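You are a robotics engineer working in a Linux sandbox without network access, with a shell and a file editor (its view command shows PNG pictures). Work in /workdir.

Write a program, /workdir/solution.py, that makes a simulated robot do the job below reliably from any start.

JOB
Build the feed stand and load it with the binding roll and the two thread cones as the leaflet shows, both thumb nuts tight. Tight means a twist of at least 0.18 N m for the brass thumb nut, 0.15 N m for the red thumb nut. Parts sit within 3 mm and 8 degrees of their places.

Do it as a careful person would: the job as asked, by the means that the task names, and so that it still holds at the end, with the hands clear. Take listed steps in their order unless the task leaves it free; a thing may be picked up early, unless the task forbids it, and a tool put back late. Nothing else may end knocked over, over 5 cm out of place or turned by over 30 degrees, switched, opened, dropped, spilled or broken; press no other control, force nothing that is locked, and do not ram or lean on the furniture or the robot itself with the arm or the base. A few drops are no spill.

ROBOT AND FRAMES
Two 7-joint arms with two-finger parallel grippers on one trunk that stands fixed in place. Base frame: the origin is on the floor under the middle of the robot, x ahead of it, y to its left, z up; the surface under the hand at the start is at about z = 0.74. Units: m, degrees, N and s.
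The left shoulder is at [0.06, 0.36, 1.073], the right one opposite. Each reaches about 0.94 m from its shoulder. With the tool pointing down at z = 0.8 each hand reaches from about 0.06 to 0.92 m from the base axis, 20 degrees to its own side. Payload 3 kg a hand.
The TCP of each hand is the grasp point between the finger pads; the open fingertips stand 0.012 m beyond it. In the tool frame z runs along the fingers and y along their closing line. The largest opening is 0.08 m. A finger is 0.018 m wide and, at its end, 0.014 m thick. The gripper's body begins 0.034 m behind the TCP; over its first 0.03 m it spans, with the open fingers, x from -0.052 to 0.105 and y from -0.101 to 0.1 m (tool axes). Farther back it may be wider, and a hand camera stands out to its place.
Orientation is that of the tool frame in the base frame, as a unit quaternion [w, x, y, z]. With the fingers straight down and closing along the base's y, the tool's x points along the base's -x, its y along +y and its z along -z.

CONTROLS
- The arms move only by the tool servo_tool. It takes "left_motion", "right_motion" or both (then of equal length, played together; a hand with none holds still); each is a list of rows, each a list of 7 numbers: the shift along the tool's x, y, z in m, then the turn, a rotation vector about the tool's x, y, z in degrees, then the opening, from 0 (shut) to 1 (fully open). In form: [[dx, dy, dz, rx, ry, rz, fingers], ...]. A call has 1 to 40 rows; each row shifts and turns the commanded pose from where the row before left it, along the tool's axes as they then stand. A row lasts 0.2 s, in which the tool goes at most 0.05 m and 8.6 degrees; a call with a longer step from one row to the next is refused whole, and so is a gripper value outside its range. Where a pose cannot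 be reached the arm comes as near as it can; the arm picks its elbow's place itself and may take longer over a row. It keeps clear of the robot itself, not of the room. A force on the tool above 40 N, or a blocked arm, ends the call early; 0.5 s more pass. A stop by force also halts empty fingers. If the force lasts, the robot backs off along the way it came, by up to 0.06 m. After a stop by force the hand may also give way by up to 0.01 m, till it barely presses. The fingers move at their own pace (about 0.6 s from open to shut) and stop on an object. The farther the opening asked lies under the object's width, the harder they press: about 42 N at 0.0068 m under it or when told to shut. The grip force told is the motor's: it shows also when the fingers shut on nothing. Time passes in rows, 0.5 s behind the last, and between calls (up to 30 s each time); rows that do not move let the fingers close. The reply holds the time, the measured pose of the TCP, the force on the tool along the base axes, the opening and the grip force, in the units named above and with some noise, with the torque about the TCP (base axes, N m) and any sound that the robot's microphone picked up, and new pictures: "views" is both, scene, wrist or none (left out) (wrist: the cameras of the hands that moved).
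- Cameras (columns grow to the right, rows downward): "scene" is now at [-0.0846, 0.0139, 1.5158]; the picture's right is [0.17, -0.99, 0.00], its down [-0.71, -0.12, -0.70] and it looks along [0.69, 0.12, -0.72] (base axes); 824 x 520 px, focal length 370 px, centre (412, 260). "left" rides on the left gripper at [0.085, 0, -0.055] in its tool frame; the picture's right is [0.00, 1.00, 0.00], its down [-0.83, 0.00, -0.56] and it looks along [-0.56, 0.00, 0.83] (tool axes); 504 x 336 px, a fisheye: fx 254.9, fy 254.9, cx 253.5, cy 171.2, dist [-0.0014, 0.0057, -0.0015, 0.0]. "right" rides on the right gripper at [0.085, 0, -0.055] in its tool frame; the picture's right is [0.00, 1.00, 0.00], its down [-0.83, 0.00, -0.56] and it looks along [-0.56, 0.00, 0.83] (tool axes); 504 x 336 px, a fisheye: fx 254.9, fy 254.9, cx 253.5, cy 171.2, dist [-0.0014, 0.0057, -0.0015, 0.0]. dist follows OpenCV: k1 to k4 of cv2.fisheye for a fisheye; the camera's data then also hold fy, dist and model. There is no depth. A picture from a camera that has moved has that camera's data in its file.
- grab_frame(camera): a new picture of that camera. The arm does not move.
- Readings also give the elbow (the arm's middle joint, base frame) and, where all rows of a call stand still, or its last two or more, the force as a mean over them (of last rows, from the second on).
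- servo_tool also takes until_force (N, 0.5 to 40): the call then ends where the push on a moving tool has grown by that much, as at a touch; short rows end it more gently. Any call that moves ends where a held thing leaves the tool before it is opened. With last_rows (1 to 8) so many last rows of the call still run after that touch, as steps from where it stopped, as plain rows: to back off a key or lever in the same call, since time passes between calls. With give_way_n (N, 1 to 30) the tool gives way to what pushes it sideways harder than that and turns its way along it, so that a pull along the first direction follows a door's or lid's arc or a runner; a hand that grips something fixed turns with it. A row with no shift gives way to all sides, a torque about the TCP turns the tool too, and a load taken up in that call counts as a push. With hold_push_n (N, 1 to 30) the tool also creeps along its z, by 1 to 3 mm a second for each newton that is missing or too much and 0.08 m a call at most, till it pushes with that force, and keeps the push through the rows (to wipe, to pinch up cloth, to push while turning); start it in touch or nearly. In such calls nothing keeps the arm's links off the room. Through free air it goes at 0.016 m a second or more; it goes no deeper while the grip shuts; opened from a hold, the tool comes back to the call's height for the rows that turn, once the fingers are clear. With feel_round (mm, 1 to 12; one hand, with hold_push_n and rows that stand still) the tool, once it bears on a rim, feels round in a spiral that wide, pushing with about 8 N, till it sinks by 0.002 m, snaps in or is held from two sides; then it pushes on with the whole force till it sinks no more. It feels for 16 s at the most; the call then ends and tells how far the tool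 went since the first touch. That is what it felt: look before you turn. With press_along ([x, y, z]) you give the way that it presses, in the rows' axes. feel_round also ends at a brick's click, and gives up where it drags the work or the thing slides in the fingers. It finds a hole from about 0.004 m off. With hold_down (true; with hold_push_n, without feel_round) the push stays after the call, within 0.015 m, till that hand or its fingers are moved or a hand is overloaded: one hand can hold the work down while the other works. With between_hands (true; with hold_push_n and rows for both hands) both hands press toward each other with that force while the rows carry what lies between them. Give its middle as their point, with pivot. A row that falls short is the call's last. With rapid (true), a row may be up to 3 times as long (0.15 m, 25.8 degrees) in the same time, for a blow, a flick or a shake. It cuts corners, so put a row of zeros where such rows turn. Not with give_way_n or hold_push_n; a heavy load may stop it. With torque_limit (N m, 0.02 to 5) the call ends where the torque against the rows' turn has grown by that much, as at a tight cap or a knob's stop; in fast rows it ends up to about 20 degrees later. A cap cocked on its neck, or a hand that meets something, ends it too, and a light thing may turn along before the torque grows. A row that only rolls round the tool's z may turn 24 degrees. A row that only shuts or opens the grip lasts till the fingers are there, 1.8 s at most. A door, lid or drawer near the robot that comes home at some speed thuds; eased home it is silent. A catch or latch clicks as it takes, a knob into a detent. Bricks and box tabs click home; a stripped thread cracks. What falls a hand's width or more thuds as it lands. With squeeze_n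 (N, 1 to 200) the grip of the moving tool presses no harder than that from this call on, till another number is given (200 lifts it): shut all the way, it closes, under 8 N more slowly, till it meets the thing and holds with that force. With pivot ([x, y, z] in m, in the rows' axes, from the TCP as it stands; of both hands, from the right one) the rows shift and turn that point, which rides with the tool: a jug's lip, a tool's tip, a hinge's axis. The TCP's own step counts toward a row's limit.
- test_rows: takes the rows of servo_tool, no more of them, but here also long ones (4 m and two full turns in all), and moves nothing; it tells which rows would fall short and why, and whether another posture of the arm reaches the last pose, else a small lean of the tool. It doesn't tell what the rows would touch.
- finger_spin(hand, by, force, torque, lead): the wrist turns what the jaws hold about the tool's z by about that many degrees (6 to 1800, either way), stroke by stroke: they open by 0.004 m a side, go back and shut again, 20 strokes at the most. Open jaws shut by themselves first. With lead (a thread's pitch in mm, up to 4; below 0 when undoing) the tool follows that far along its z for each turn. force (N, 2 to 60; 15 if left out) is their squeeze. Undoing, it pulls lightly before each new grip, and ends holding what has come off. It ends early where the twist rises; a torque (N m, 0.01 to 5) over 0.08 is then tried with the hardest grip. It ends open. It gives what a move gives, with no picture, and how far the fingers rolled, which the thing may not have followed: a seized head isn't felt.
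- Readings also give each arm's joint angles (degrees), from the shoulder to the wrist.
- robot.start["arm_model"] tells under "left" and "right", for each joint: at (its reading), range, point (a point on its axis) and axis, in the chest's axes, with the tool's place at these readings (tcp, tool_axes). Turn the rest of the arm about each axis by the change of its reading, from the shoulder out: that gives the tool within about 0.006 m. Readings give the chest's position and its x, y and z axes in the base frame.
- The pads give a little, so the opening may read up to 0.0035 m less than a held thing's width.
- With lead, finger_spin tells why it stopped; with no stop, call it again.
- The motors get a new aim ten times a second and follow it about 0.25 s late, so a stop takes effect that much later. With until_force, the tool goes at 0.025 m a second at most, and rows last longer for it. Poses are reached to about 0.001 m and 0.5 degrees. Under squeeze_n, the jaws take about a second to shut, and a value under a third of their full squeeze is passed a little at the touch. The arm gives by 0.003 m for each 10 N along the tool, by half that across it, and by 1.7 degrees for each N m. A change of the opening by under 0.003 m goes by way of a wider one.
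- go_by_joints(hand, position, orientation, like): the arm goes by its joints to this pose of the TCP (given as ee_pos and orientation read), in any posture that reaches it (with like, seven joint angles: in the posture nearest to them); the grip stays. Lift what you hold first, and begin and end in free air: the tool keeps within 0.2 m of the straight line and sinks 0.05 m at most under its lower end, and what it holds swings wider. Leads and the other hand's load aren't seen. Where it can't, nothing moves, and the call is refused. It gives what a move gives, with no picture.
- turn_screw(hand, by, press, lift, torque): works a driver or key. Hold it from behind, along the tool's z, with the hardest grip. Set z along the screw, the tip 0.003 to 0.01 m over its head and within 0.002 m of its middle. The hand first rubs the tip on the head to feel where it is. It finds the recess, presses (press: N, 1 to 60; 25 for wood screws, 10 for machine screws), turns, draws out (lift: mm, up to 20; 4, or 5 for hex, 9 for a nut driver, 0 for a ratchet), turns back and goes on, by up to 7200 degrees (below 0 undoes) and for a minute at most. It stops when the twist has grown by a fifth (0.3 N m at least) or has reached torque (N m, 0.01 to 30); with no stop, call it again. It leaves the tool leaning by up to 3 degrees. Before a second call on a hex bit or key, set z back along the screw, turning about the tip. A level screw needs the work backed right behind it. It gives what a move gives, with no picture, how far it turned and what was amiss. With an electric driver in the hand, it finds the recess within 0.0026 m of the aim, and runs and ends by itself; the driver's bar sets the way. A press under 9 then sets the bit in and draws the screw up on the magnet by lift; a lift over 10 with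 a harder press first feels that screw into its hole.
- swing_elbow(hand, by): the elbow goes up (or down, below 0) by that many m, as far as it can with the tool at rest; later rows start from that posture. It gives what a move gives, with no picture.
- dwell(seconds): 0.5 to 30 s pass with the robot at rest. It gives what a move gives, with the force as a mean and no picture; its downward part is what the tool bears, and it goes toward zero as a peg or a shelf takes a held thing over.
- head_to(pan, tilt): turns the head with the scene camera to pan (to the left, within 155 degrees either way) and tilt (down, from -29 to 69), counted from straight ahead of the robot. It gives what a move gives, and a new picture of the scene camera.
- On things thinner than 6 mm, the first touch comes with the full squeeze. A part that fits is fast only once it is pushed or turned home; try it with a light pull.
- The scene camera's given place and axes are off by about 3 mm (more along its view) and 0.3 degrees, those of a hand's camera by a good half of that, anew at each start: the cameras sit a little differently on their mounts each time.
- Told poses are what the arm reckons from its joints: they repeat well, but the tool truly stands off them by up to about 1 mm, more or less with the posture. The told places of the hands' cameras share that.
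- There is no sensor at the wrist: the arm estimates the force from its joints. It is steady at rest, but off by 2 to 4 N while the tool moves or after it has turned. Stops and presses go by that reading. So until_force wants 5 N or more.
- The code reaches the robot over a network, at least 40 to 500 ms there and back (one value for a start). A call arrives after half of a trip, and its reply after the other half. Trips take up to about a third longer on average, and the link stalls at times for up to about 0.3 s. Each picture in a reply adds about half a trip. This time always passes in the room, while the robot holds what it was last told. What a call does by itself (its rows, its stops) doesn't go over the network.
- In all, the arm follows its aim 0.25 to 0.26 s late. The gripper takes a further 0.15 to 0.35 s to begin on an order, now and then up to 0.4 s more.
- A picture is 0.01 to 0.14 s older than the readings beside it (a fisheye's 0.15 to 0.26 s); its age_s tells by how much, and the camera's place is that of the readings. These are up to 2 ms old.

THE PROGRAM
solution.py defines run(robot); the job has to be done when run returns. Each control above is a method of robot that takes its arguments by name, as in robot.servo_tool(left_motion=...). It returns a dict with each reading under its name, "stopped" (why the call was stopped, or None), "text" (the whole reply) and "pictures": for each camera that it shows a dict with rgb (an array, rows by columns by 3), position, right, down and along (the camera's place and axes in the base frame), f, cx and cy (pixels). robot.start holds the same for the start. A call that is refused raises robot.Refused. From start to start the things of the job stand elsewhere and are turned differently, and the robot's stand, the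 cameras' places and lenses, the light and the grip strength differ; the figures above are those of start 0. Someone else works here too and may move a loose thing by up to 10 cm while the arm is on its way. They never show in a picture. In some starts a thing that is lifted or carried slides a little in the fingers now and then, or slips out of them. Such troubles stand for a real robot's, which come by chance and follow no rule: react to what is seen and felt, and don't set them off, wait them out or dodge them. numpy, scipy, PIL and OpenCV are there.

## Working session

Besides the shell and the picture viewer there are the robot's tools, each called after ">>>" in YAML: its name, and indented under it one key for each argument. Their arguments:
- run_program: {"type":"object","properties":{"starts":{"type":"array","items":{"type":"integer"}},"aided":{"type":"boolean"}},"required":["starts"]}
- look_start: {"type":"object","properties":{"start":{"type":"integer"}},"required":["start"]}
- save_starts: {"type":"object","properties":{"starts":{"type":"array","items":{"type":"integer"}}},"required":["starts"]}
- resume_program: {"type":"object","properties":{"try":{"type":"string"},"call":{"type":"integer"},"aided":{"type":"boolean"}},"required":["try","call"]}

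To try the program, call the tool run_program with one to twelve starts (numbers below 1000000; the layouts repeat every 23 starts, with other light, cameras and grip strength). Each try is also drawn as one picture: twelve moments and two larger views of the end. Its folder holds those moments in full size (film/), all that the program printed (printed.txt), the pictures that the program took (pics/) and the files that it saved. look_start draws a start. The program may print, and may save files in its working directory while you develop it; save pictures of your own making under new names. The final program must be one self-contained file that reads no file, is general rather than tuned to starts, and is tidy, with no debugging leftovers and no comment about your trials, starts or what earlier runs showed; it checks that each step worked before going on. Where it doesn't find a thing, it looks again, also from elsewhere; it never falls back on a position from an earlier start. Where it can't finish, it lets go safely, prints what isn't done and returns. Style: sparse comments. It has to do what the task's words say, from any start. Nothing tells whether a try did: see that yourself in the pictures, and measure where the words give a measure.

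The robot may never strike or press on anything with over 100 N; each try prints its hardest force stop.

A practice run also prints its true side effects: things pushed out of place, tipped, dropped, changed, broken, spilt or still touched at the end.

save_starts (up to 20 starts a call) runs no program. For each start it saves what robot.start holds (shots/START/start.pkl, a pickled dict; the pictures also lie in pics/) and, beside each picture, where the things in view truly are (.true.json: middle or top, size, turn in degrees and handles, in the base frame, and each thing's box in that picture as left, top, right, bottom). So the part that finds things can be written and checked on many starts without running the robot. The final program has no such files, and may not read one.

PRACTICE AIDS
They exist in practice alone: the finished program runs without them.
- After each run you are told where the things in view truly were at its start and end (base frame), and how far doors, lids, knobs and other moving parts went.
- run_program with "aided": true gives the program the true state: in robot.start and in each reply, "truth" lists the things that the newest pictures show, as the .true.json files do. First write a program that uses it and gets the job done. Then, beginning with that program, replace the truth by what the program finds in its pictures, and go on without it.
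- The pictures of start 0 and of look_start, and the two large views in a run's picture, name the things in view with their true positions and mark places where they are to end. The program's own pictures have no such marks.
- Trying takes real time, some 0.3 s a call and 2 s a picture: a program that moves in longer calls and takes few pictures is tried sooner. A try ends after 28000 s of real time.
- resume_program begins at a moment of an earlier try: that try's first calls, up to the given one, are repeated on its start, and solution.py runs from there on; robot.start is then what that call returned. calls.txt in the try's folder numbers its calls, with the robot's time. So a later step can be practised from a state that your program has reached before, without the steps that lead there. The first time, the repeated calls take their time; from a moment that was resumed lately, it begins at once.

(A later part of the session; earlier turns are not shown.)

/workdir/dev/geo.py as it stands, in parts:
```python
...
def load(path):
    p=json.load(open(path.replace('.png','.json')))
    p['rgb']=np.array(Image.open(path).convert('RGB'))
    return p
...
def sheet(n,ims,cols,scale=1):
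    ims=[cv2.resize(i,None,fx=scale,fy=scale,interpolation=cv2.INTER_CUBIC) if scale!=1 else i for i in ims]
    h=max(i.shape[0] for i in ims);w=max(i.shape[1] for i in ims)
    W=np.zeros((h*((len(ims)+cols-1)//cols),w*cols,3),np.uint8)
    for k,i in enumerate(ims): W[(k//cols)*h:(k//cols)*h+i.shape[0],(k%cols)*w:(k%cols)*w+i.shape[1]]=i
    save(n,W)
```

```bash
cd /workdir/dev; cat ../runs/005_start6/calls.txt | head -40 | tr '\n' ';'; python3 -c "
from geo import *
import glob
F=sorted(glob.glob('../runs/005_start6/pics/*.png'))[3:]
for i,f in enumerate(F): print(i,f.split('/')[-1],load(f)['position'],load(f)['along'])
ims=[load(f)['rgb'][::-1,::-1] for f in F]
sheet('t0',ims[:9],3,1.3)
sheet('t1',ims[9:21],3,1.3)
sheet('t2',ims[21:],4,1.0)
"
```

```text
1 1.4 s servo_tool;2 4.6 s servo_tool;3 4.9 s grab_frame;4 6.0 s servo_tool;5 6.2 s grab_frame;6 7.5 s servo_tool;7 7.7 s grab_frame;8 9.7 s servo_tool;9 9.9 s grab_frame;10 11.6 s servo_tool;11 11.7 s grab_frame;12 13.1 s servo_tool;13 13.3 s grab_frame;14 15.0 s servo_tool;15 15.2 s grab_frame;16 17.4 s servo_tool;17 19.3 s servo_tool;18 19.4 s grab_frame;19 21.0 s servo_tool;20 21.2 s grab_frame;21 22.8 s servo_tool;22 23.0 s grab_frame;23 25.1 s servo_tool;24 25.3 s grab_frame;25 27.7 s servo_tool;26 27.9 s grab_frame;27 30.1 s servo_tool;28 30.3 s grab_frame;29 32.0 s servo_tool;30 32.2 s grab_frame;31 34.1 s servo_tool;32 34.3 s grab_frame;33 36.1 s servo_tool;34 36.3 s grab_frame;35 38.5 s servo_tool;36 38.6 s grab_frame;37 41.8 s servo_tool;38 42.0 s grab_frame;39 44.2 s servo_tool;40 44.4 s grab_frame;0 003_left.png [0.8451, 0.1486, 1.0007] [0.9618, 0.0019, -0.2736]
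1 006_left.png [0.8431, 0.1226, 1.0007] [0.9619, 0.0019, -0.2733]
2 008_left.png [0.8426, 0.1205, 1.0005] [0.9621, 0.0017, -0.2724]
3 010_left.png [0.8102, 0.1492, 0.92] [0.9619, 0.0021, -0.2734]
4 013_left.png [0.8094, 0.0688, 0.9203] [0.9618, 0.0024, -0.2735]
5 015_left.png [0.8077, 0.0234, 0.92] [0.9619, 0.0018, -0.2734]
6 017_left.png [0.7902, 0.0189, 0.8705] [0.9624, 0.0005, -0.2719]
7 021_left.png [0.5797, 0.1088, 0.9493] [0.5628, -0.0031, -0.8266]
8 023_left.png [0.5997, 0.0687, 0.9294] [0.563, -0.0036, -0.8265]
9 026_left.png [0.5997, 0.1484, 0.9292] [0.5629, -0.0032, -0.8265]
10 028_left.png [0.5494, 0.0287, 0.9196] [0.5631, -0.0033, -0.8264]
11 030_left.png [0.7475, 0.1241, 0.9199] [0.5636, -0.0032, -0.826]
12 033_left.png [0.7392, 0.2484, 0.9016] [0.5613, 0.0006, -0.8277]
13 035_left.png [0.6292, 0.2477, 0.9013] [0.5616, 0.0003, -0.8274]
14 038_left.png [0.5293, 0.2476, 0.9014] [0.5612, 0.0006, -0.8277]
15 040_left.png [0.5191, 0.3571, 0.9016] [0.5624, 0.004, -0.8269]
16 042_left.png [0.6683, 0.4276, 0.9013] [0.562, 0.004, -0.8271]
17 045_left.png [0.5001, 0.1069, 0.8913] [0.5624, 0.004, -0.8268]
18 047_left.png [0.4799, 0.1076, 0.8508] [0.9622, 0.0037, -0.2724]
19 049_left.png [0.461, 0.2444, 0.8337] [0.9624, 0.0039, -0.2714]
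20 052_left.png [0.4605, 0.2504, 0.8347] [0.96, 0.0069, -0.28]
21 056_right.png [0.5999, -0.0607, 0.9792] [0.5628, 0.0009, -0.8266]
22 058_right.png [0.5998, -0.0611, 0.9198] [0.5629, 0.0008, -0.8266]
23 060_right.png [0.6599, -0.1016, 0.92] [0.5629, 0.0009, -0.8265]
24 063_right.png [0.7171, -0.0438, 0.9268] [0.563, 0.0006, -0.8265]
25 065_right.png [0.7398, -0.121, 0.9903] [0.563, 0.0001, -0.8265]
26 067_right.png [0.7399, -0.2712, 0.9902] [0.563, 0.0004, -0.8265]
27 070_right.png [0.7195, -0.3905, 1.0404] [0.5625, -0.0, -0.8268]
28 072_right.png [0.7719, -0.3907, 1.0395] [0.5633, 0.0005, -0.8263]
29 074_right.png [0.5487, -0.4217, 0.9809] [0.5594, 0.001, -0.8289]
30 077_right.png [0.4983, -0.232, 0.9509] [0.56, 0.0011, -0.8285]
31 079_right.png [0.4485, -0.2616, 0.9013] [0.5599, 0.0013, -0.8286]
32 082_right.png [0.4185, -0.2409, 0.8419] [0.96, 0.0017, -0.2802]
33 084_right.png [0.4689, -0.0815, 0.8413] [0.9601, 0.0022, -0.2796]
34 088_right.png [0.6595, -0.3608, 0.9709] [0.9604, 0.0023, -0.2785]
```

View /workdir/pics/t0.png

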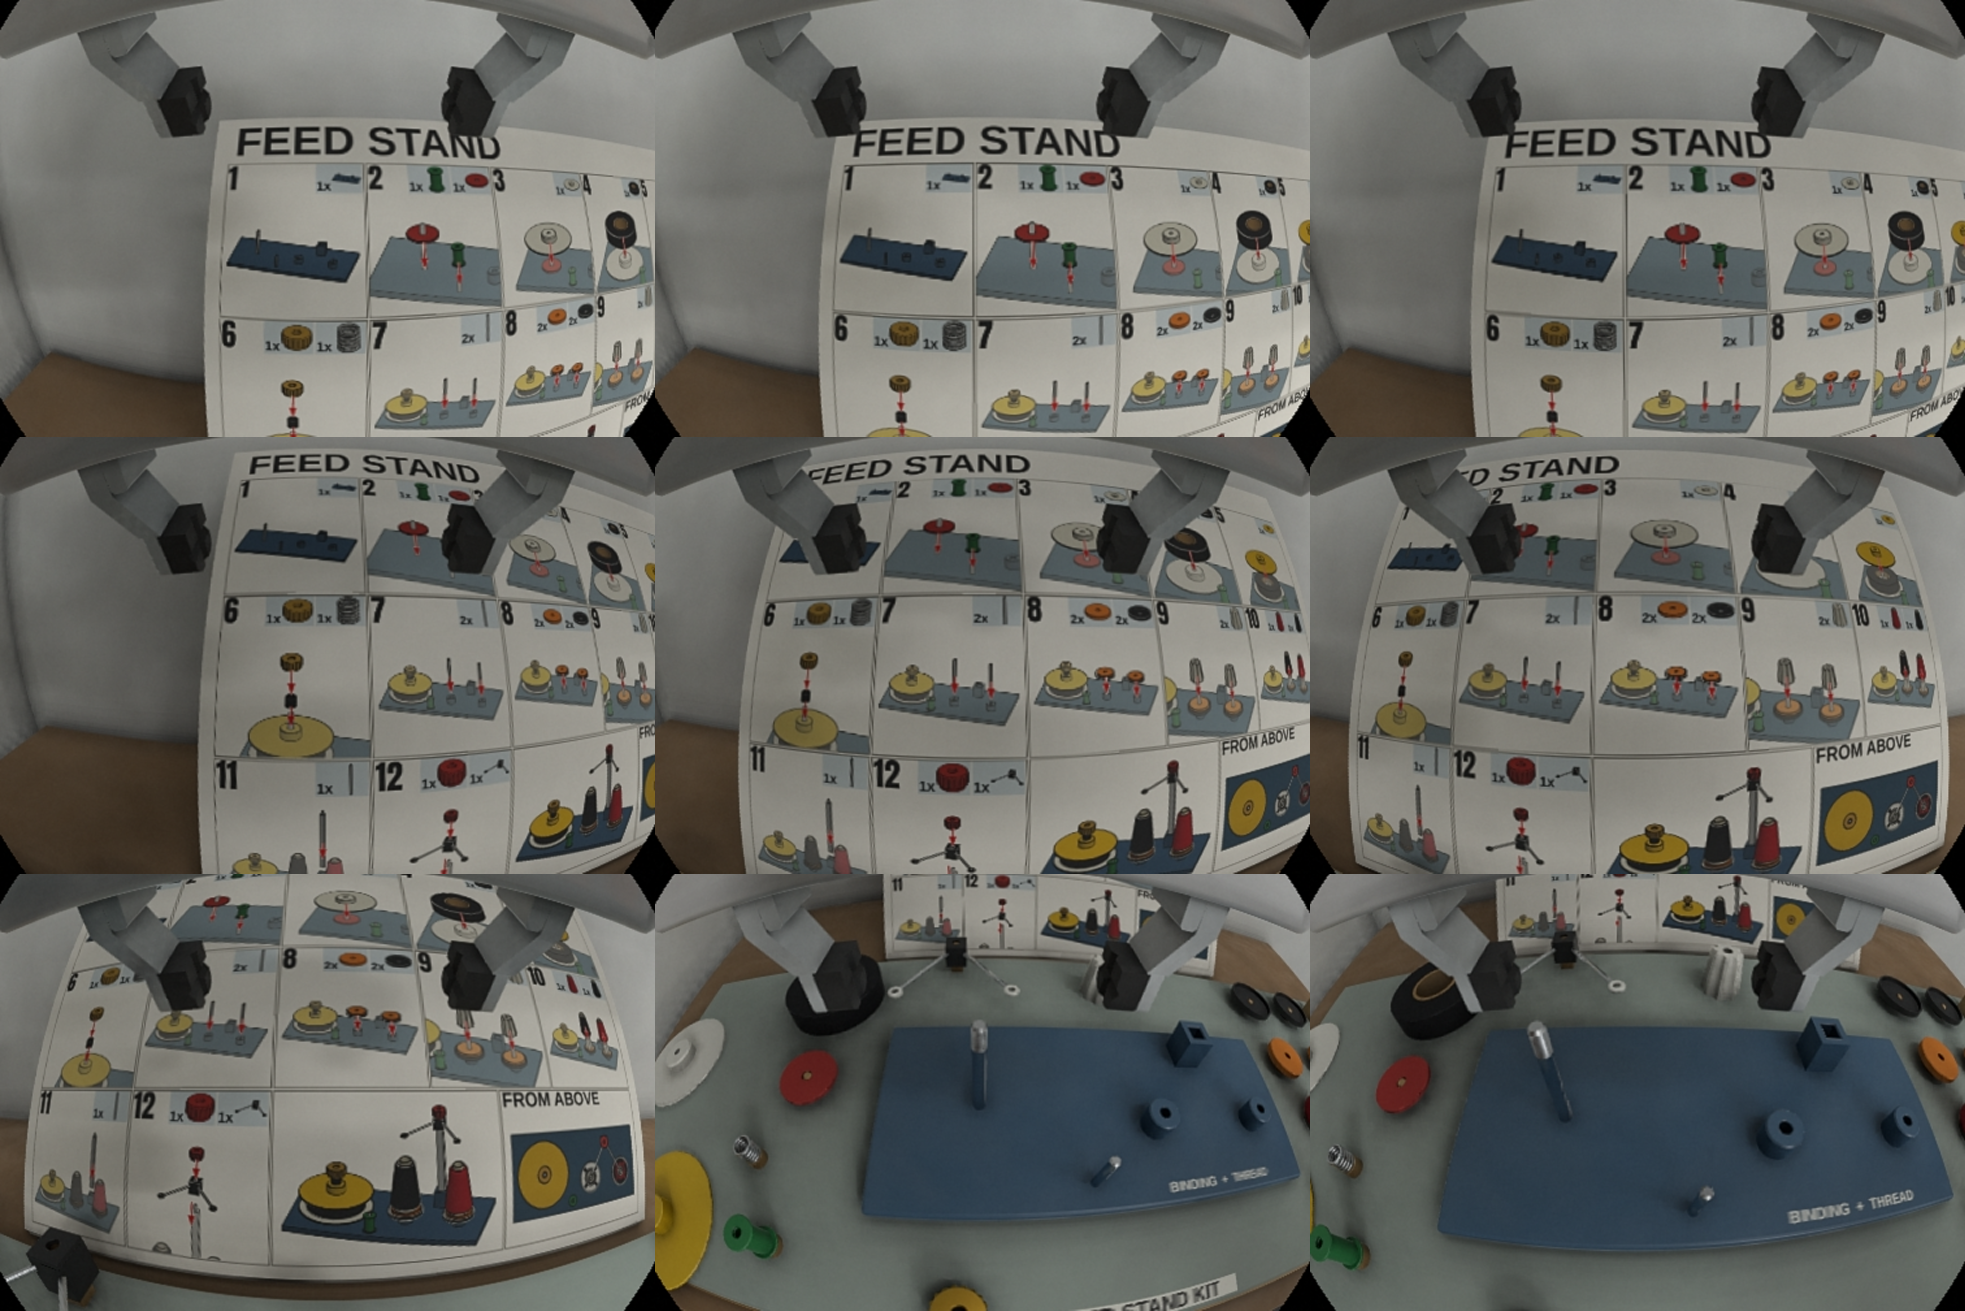

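View /workdir/pics/t1.png

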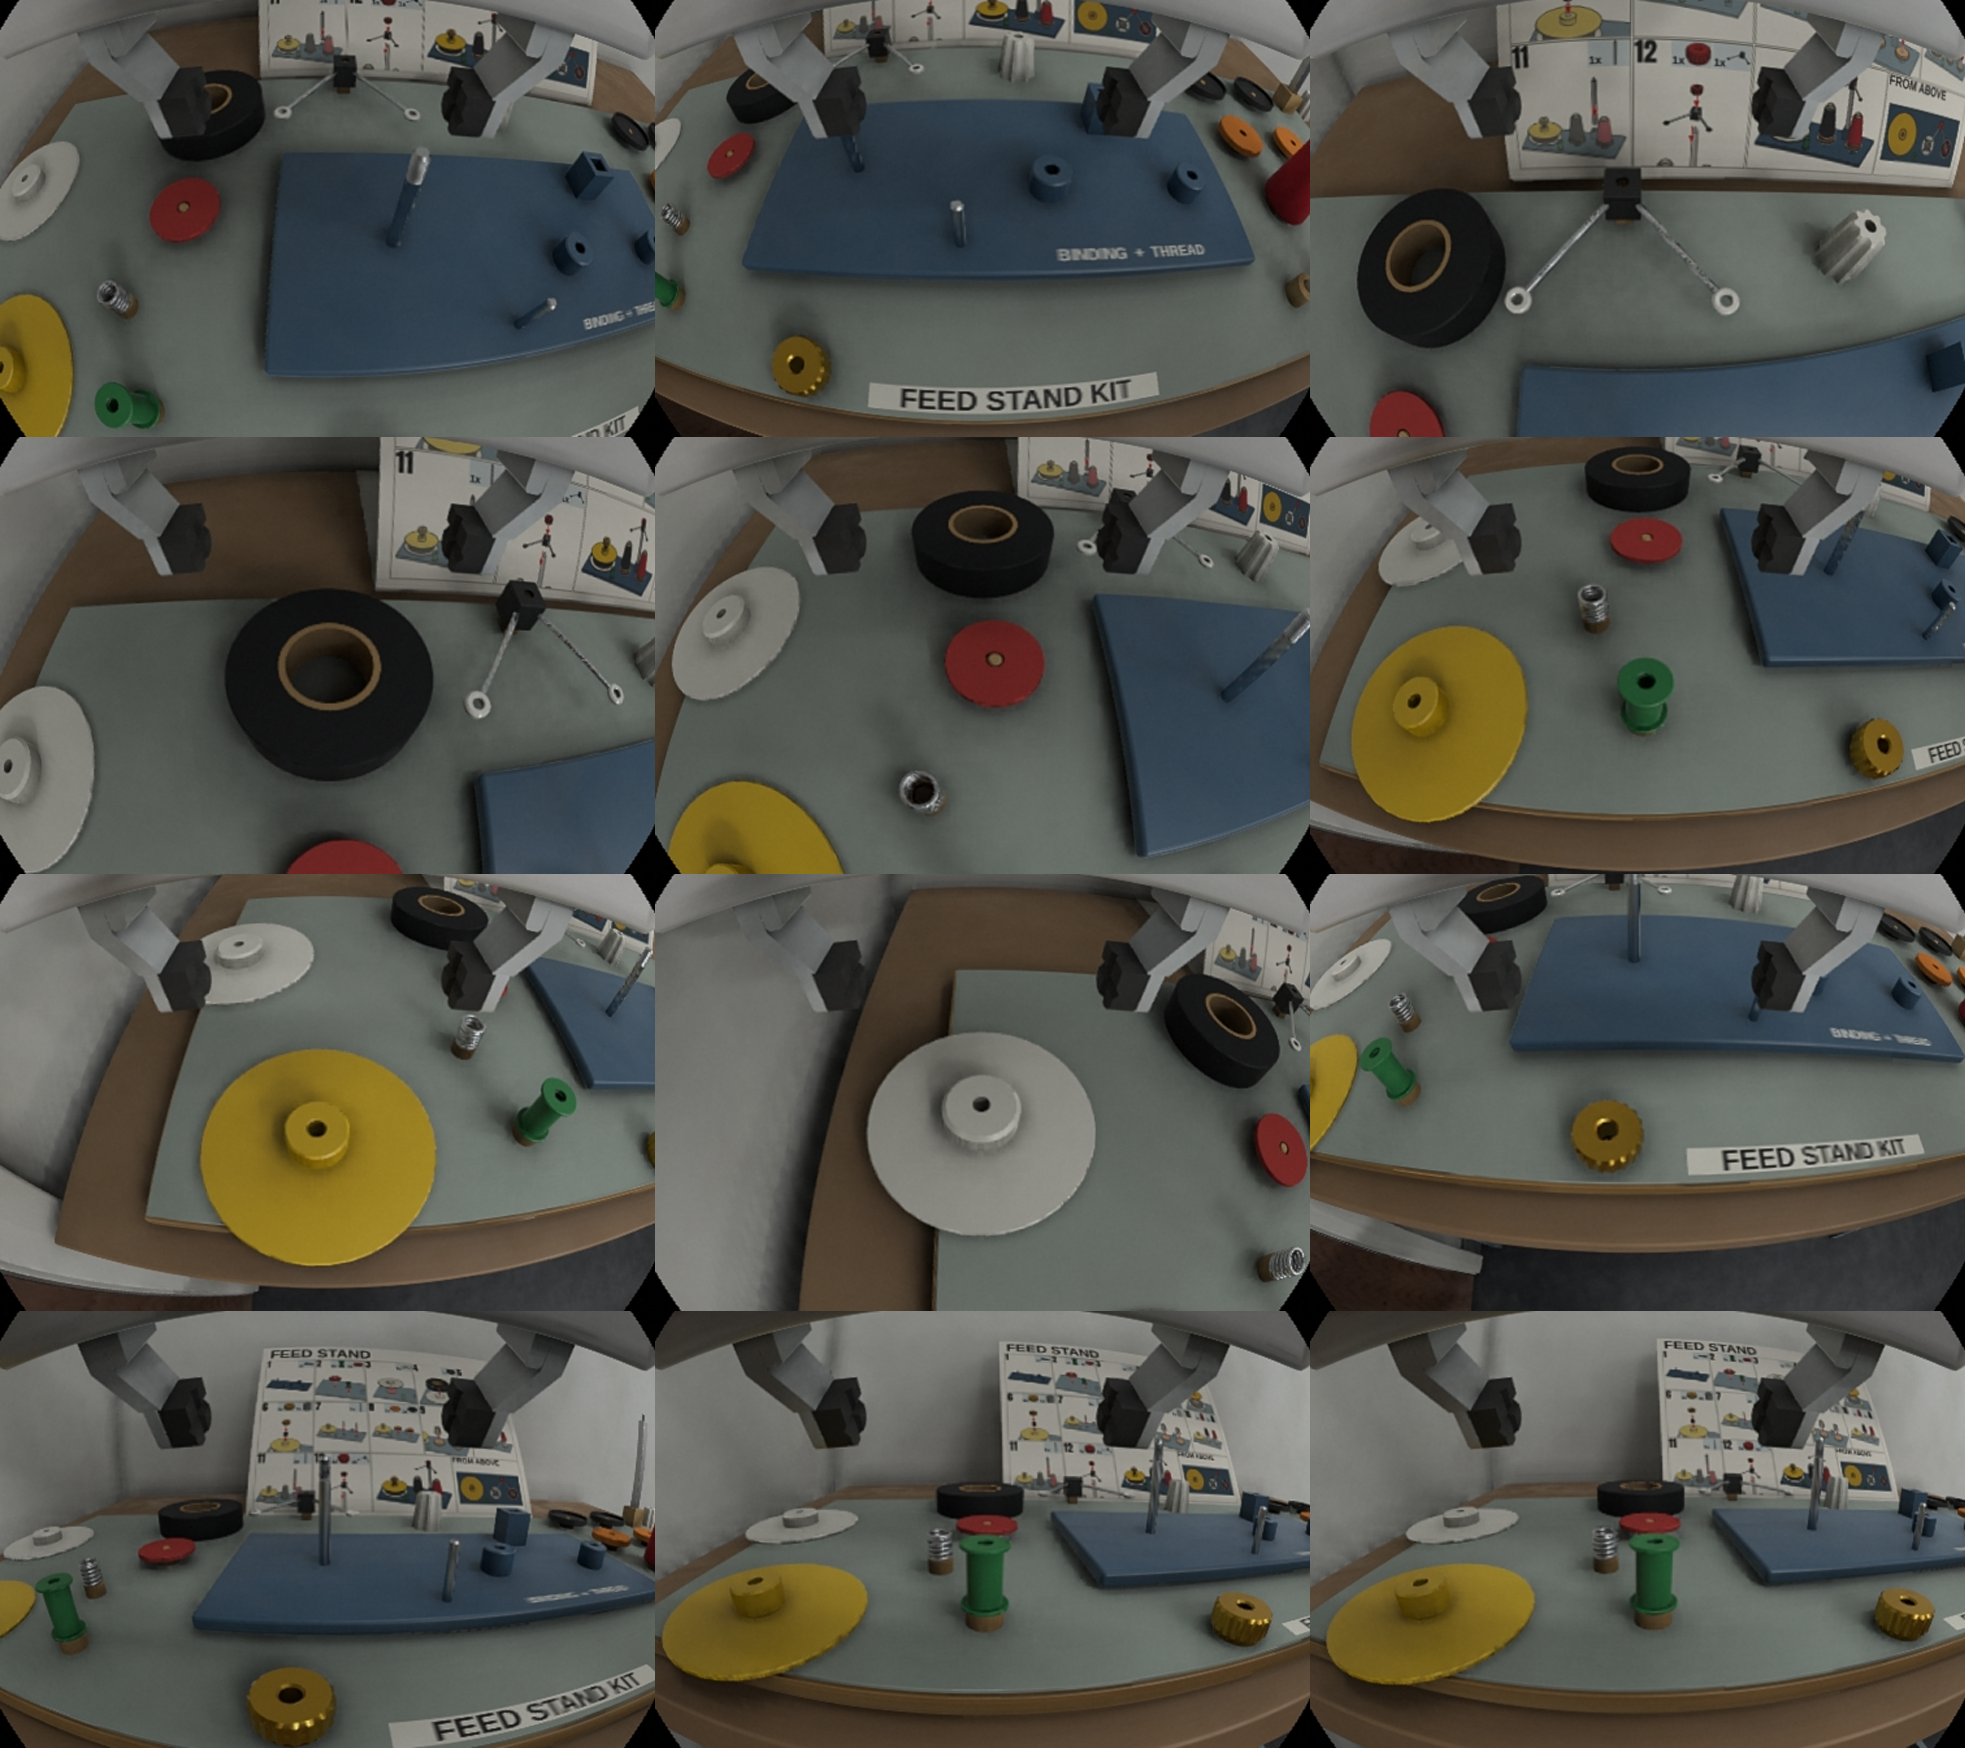

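View /workdir/pics/t2.png

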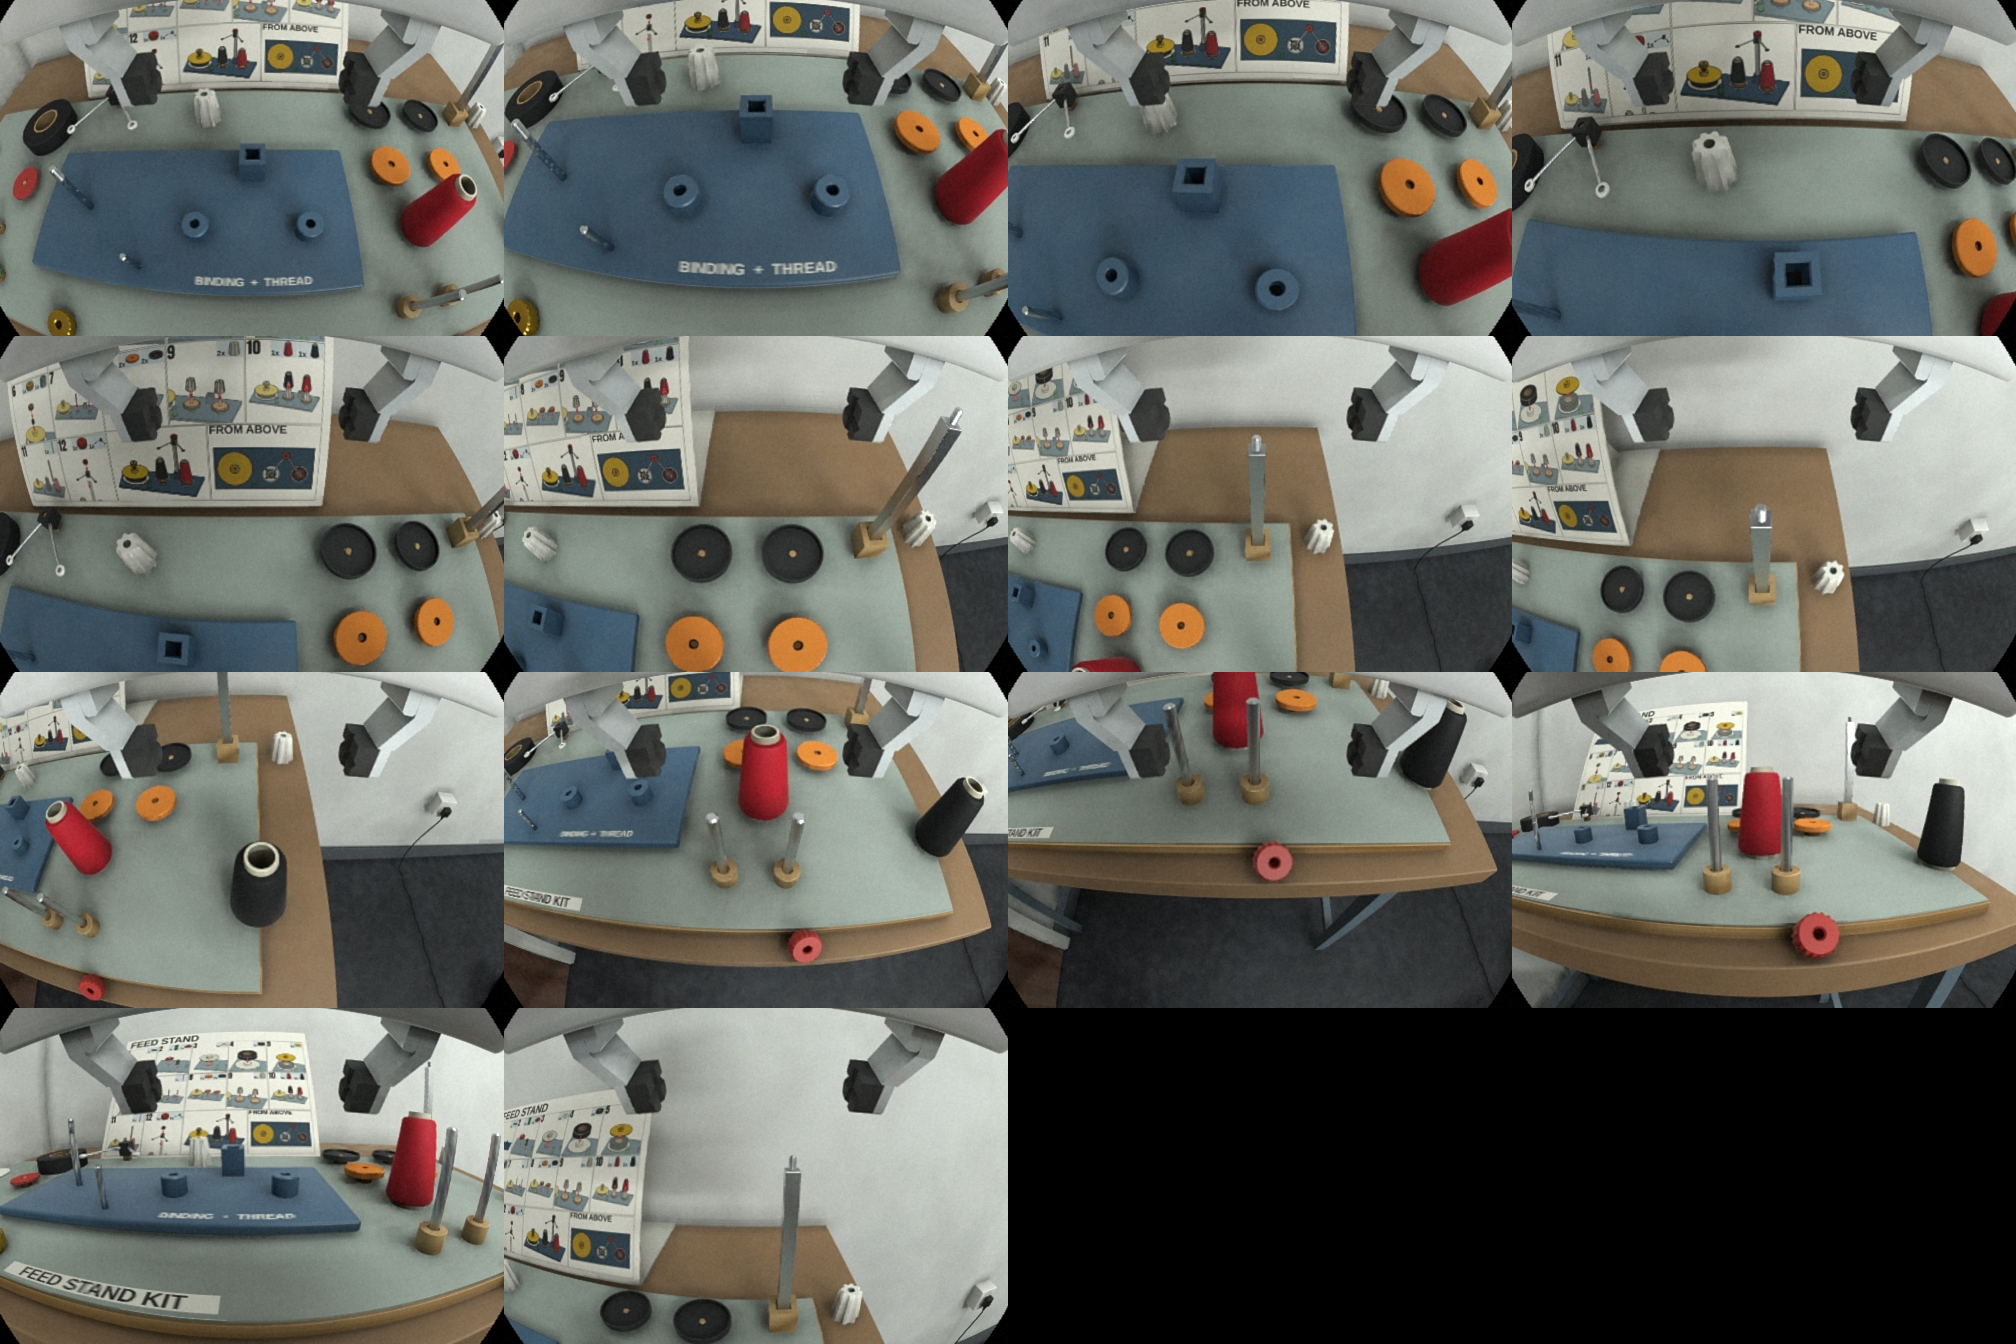

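View /workdir/runs/005_start6/film.png

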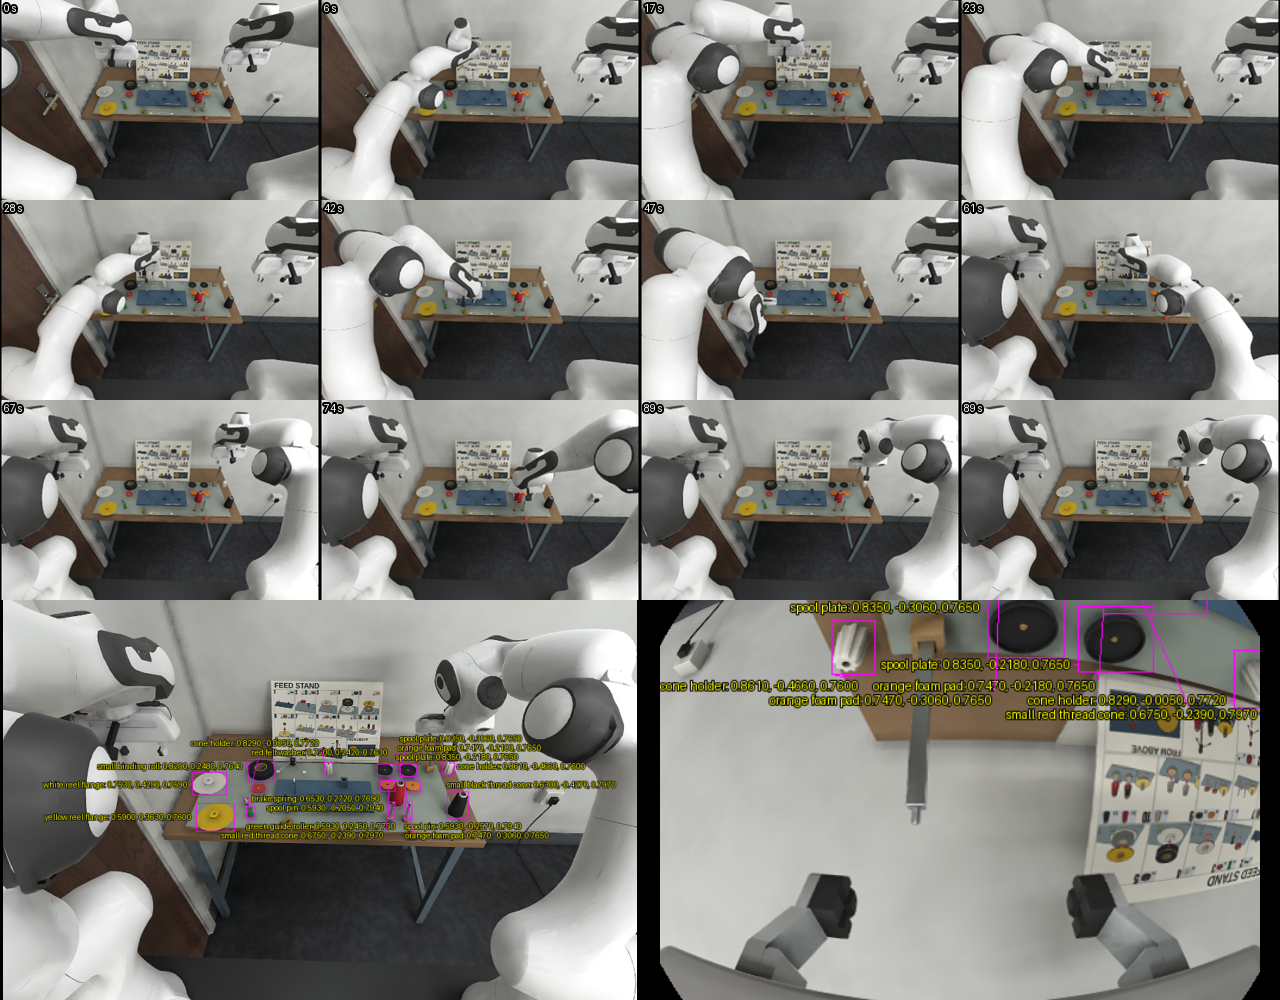

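```bash
cd /workdir/dev; sed -n 38,50p ../runs/005_start6/calls.txt | tr '\n' ';'; ls ../runs/005_start6/film; python3 -c "
from geo import *
import glob
F=sorted(glob.glob('../runs/005_start6/pics/*.png'))[3:]
I=[load(f)['rgb'][::-1,::-1] for f in F]
g=lambda a:(255*(a/255.)**0.6).astype(np.uint8)
sheet('t',[g(I[34][0:130,40:200]),g(I[34][0:130,300:460]),g(I[11][110:240,160:320]),g(I[12][120:250,170:330]),g(I[16][110:240,170:330]),g(I[28][140:270,170:330])],3,4)
"
```

```text
38 42.0 s grab_frame;39 44.2 s servo_tool;40 44.4 s grab_frame;41 46.1 s servo_tool;42 46.3 s grab_frame;43 47.3 s servo_tool;44 47.5 s grab_frame;45 51.2 s servo_tool;46 55.0 s servo_tool;47 55.2 s grab_frame;48 56.8 s servo_tool;49 57.0 s grab_frame;50 58.6 s servo_tool;00_0s.png
01_6s.png
02_17s.png
03_23s.png
04_28s.png
05_42s.png
06_47s.png
07_61s.png
08_67s.png
09_74s.png
10_89s.png
11_89s.png
```

View /workdir/pics/t.png

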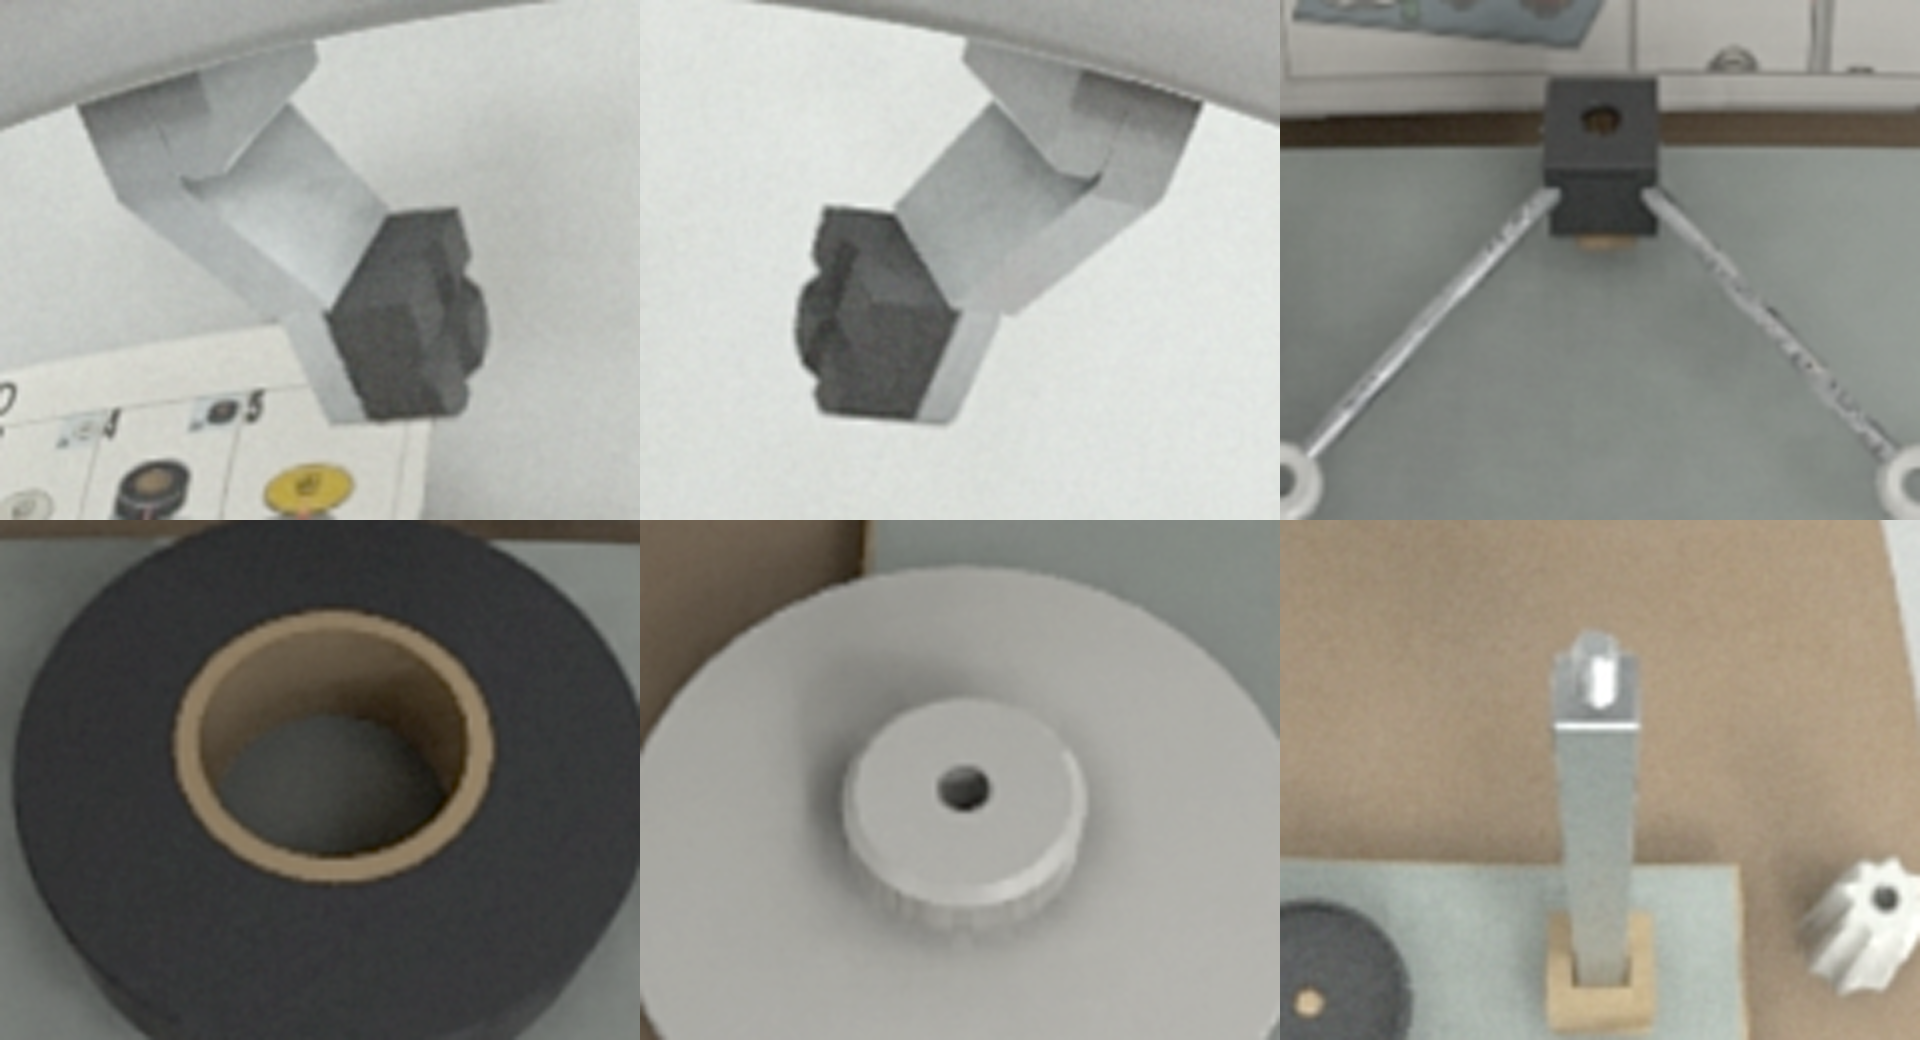

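```bash
cd /workdir
cat > dev/motion.py <<'EOF'
import numpy as np
from scipy.spatial.transform import Rotation as Rot
DOWN=np.array([[-1.,0,0],[0,1,0],[0,0,-1]])
def Rz(a): return Rot.from_euler('z',a,degrees=True).as_matrix()
def Ry(a): return Rot.from_euler('y',a,degrees=True).as_matrix()
def Rx(a): return Rot.from_euler('x',a,degrees=True).as_matrix()
def q2R(q): return Rot.from_quat([q[1],q[2],q[3],q[0]]).as_matrix()
class Arm:
    def __init__(s,robot,side):
        s.robot=robot;s.side=side;s.r=robot.start;s.sync();s.g=min(1,s.r[side+'_opening']/0.08)
    def sync(s):
        s.p=np.array(s.r[s.side+'_ee_pos']);s.R=q2R(s.r[s.side+'_orientation'])
    def rows(s,p,R,g,step=0.04,turn=8):
        p=np.array(p,float)
        rv=Rot.from_matrix(s.R.T@R).as_rotvec(degrees=True)
        n=int(max(1,np.ceil(np.linalg.norm(p-s.p)/step),np.ceil(np.linalg.norm(rv)/turn)))
        out=[];Rc=s.R;dR=Rot.from_rotvec(rv/n,degrees=True).as_matrix()
        for i in range(n):
            out.append([float(v) for v in [*(Rc.T@(p-s.p)/n),*(rv/n),g]]);Rc=Rc@dR
        s.g=g
        return out
    def go(s,p=None,R=None,g=None,step=0.04,turn=8,views='none',hold=0,**kw):
        p=s.p if p is None else np.array(p);R=s.R if R is None else R
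        rows=s.rows(p,R,s.g if g is None else g,step,turn)
        rows+=[[0,0,0,0,0,0,s.g]]*hold
        while rows:
            s.r=s.robot.servo_tool(**{s.side+'_motion':rows[:40]},views=views if len(rows)<=40 else 'none',**kw);rows=rows[40:]
            if s.r['stopped']:
                print('stopped',s.r['stopped']);break
        s.sync();s.say(p,R)
        return s.r
    def say(s,p,R):
        print(s.side,s.r['time_s'],'err',((s.p-p)*1000).round(1),Rot.from_matrix(s.R@R.T).as_rotvec(degrees=True).round(2),s.r[s.side+'_joint angles'],s.r[s.side+'_ft_force'],s.r[s.side+'_elbow'],s.r[s.side+'_opening'])
    def cam(s,c,R,**kw):
        return s.go(np.array(c)-R@np.array([0.085,0,-0.055]),R,**kw)
    def shot(s):
        return s.robot.grab_frame(camera=s.side)
EOF
cat dev/motion.py > solution.py
cat >> solution.py <<'EOF'
def run(robot):
    L=Arm(robot,'left');R=Arm(robot,'right')
    for p in [(0.55,-0.2,1.05),(0.7,-0.1,1.0),(0.6,-0.15,1.12)]:
        R.go(p,DOWN)
        R.r=robot.dwell(seconds=0.5);R.sync();R.say(p,DOWN)
        R.go(p,DOWN);R.go(p,DOWN)
    for i in range(4): R.go(R.p+[0.0003,0,0],DOWN)
    Rl=Rz(-90)@Ry(-56)@DOWN
    L.go([0.6,0.3,1.1],Rz(-90)@DOWN)
    L.cam([0.6,0.13,1.14],Rl)
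    for yaw in (0,45,90):
        R.go([0.6,-0.15,1.12],Rz(yaw)@DOWN,hold=1);L.shot()
    R.go(g=0.1,hold=3);L.shot();R.shot()
    R.go([0.6,-0.15,1.12],Rz(0)@DOWN,hold=1)
    R.go([0.6,-0.15,1.12],Rz(-90)@DOWN,hold=1);L.shot()
    R.go([0.6,-0.08,1.18],Rz(-90)@DOWN,hold=1);L.shot()
    R.go([0.6,-0.15,1.3],Rz(-90)@DOWN,hold=1);L.shot()
    R.go([0.6,-0.15,1.3],Rz(0)@DOWN,hold=1);L.shot()
    R.go(g=0,hold=3);R.shot()
    print(R.r['text'])
    print(robot.test_rows(right_motion=[[-0.5,0,0.3,0,0,0,0]]))
EOF
```

```text
(no output)
```

>>> run_program:
  starts: [6]

```text
start 6: the program ran to its end; ended at 51 s after 39 calls; force stops 0; side effects: none; picture: runs/006_start6/film.png
truly, at the start (base frame, m): red felt washer middle [0.72, 0.242, 0.763], turned -90.0 degrees; white reel flange middle [0.753, 0.429, 0.759], turned 36.0 degrees; small binding roll middle [0.82, 0.248, 0.764], turned -90.0 degrees; yellow reel flange middle [0.59, 0.363, 0.76], turned 87.0 degrees; brake spring middle [0.653, 0.272, 0.769], turned -90.0 degrees; green guide roller middle [0.593, 0.245, 0.776], turned -90.0 degrees; spool pin middle [0.593, -0.205, 0.794], turned -90.0 degrees; spool plate middle [0.835, -0.218, 0.765], turned -90.0 degrees; orange foam pad middle [0.747, -0.218, 0.765], turned -90.0 degrees; cone holder middle [0.829, -0.005, 0.772], turned 48.0 degrees; small black thread cone middle [0.63, -0.427, 0.797], turned -50.0 degrees; spool pin middle [0.593, -0.257, 0.794], turned -90.0 degrees; spool plate middle [0.835, -0.306, 0.765], turned -90.0 degrees; orange foam pad middle [0.747, -0.306, 0.765], turned -90.0 degrees; cone holder middle [0.861, -0.466, 0.76], turned -137.0 degrees; small red thread cone middle [0.675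, -0.239, 0.797], turned -82.0 degrees
truly, at the end (base frame, m): red felt washer middle [0.72, 0.242, 0.763], turned -90.0 degrees; white reel flange middle [0.753, 0.429, 0.759], turned 36.0 degrees; small binding roll middle [0.82, 0.248, 0.764], turned -90.0 degrees; yellow reel flange middle [0.59, 0.363, 0.76], turned 87.0 degrees; brake spring middle [0.653, 0.272, 0.769], turned -90.0 degrees; green guide roller middle [0.593, 0.245, 0.776], turned -90.0 degrees; spool pin middle [0.593, -0.205, 0.794], turned -90.0 degrees; spool plate middle [0.835, -0.218, 0.765], turned -90.0 degrees; orange foam pad middle [0.747, -0.218, 0.765], turned -90.0 degrees; cone holder middle [0.829, -0.005, 0.772], turned 48.0 degrees; small black thread cone middle [0.63, -0.427, 0.797], turned -50.0 degrees; spool pin middle [0.593, -0.257, 0.794], turned -90.0 degrees; spool plate middle [0.835, -0.306, 0.765], turned -90.0 degrees; orange foam pad middle [0.747, -0.306, 0.765], turned -90.0 degrees; cone holder middle [0.861, -0.466, 0.76], turned -137.0 degrees; small red thread cone middle [0.675, -0.239, 0.797], turned -82.0 degrees
1, 1.3831] 0.08
right 28.5 err [-0.6  0.3  0.6] [0.11 0.04 0.03] [8.1, 3.7, 13.5, 106.6, -0.9, 69.8, -23.0] [-1.6, -0.2, -0.4] [0.157, -0.327, 1.3834] 0.08
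right 30.9 err [ 0.1  0.4 -0.2] [ 0.    0.16 -0.08] [7.1, 4.0, 14.6, 106.5, -1.0, 69.9, -67.9] [-1.4, -0.4, -0.5] [0.158, -0.3269, 1.3832] 0.08
right 33.3 err [0. 0. 0.] [-0.    0.   -0.08] [7.1, 4.0, 14.6, 106.5, -1.0, 69.9, -67.8] [-1.6, 1.0, -1.1] [0.158, -0.3269, 1.3832] 0.0085
right 37.1 err [-0.1  0.5 -0.4] [ 0.11 -0.11  0.  ] [9.5, 3.7, 12.1, 106.8, -0.8, 69.4, 21.8] [-2.5, -1.6, -0.6] [0.1571, -0.326, 1.383] 0.0085
right 40.4 err [ 0.3 -0.1  0. ] [-0.24 -0.08  0.16] [11.9, 3.8, 9.7, 106.6, -1.1, 69.7, 111.8] [-1.8, -1.9, -1.6] [0.157, -0.325, 1.3831] 0.0085
right 42.3 err [-0.3 -0.1 -0.2] [ 0.08 -0.08  0.08] [15.8, 8.4, 12.6, 92.0, -1.9, 79.6, 118.5] [-1.5, -1.3, -2.4] [0.1761, -0.3083, 1.374] 0.0085
right 44.3 err [0.1 0.2 0.3] [ 0.08 -0.24  0.08] [12.4, 7.1, 9.8, 75.7, -1.1, 97.1, 111.9] [-1.3, 0.1, -3.1] [0.1741, -0.3211, 1.377] 0.0085
right 47.9 err [ 0.   0.4 -0.2] [-0.11  0.11 -0.34] [9.1, 7.4, 13.6, 75.4, -1.9, 97.5, 22.7] [-1.2, -1.1, -1.4] [0.176, -0.322, 1.3759] 0.0085
right 50.1 err [0.  0.  0.1] [0. 0. 0.] [9.2, 7.4, 13.6, 75.4, -1.9, 97.5, 22.8] [-1.3, -0.2, -1.8] [0.176, -0.322, 1.3759] 0.0
time_s: 50.1
left_ee_pos: [0.601, 0.037, 1.1808]
left_orientation: [0.333, 0.623, 0.625, -0.332]
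left_ft_force: [0.7, 0.2, 1.2]
left_mean force: [0.87, 0.02, 1.41]
left_moment: [0.17, 0.02, -0.22]
left_opening: 0.08
left_grasp_force: 0.1
left_joint angles: [13.6, 2.5, 6.0, 110.8, 62.5, 61.3, -100.1]
left_elbow: [0.1511, 0.3291, 1.3849]
right_ee_pos: [0.6, -0.1496, 1.2999]
right_orientation: [-0.001, 0.003, 1.0, -0.001]
right_ft_force: [-1.3, -0.2, -1.8]
right_mean force: [-1.36, -0.23, -1.63]
right_moment: [-0.09, -0.09, -0.13]
right_opening: 0.0
right_grasp_force: 29.5
right_joint angles: [9.2, 7.4, 13.6, 75.4, -1.9, 97.5, 22.8]
right_elbow: [0.176, -0.322, 1.3759]
right joints allow a turn about the tool's z of: [90.0, -230.0]
chest position: [-0.0, -0.0, 1.0729]
chest axes: [[1.0, 0.0, 0.0], [0.0, 1.0, 0.0], [0.0, 0.0, 1.0]]
head pan, tilt: [1.8, 45.2]
{'stopped': None, 'text': 'right hand would fall short: row 1 (row 1: the arm is stretched; short by 0.41 m and 0.0 degrees; no clear posture reaches the last pose from here)', 'right hand would fall short': 'row 1 (row 1: the arm is stretched; short by 0.41 m and 0.0 degrees; no clear posture reaches the last pose from here)', 'pictures': {}}
```

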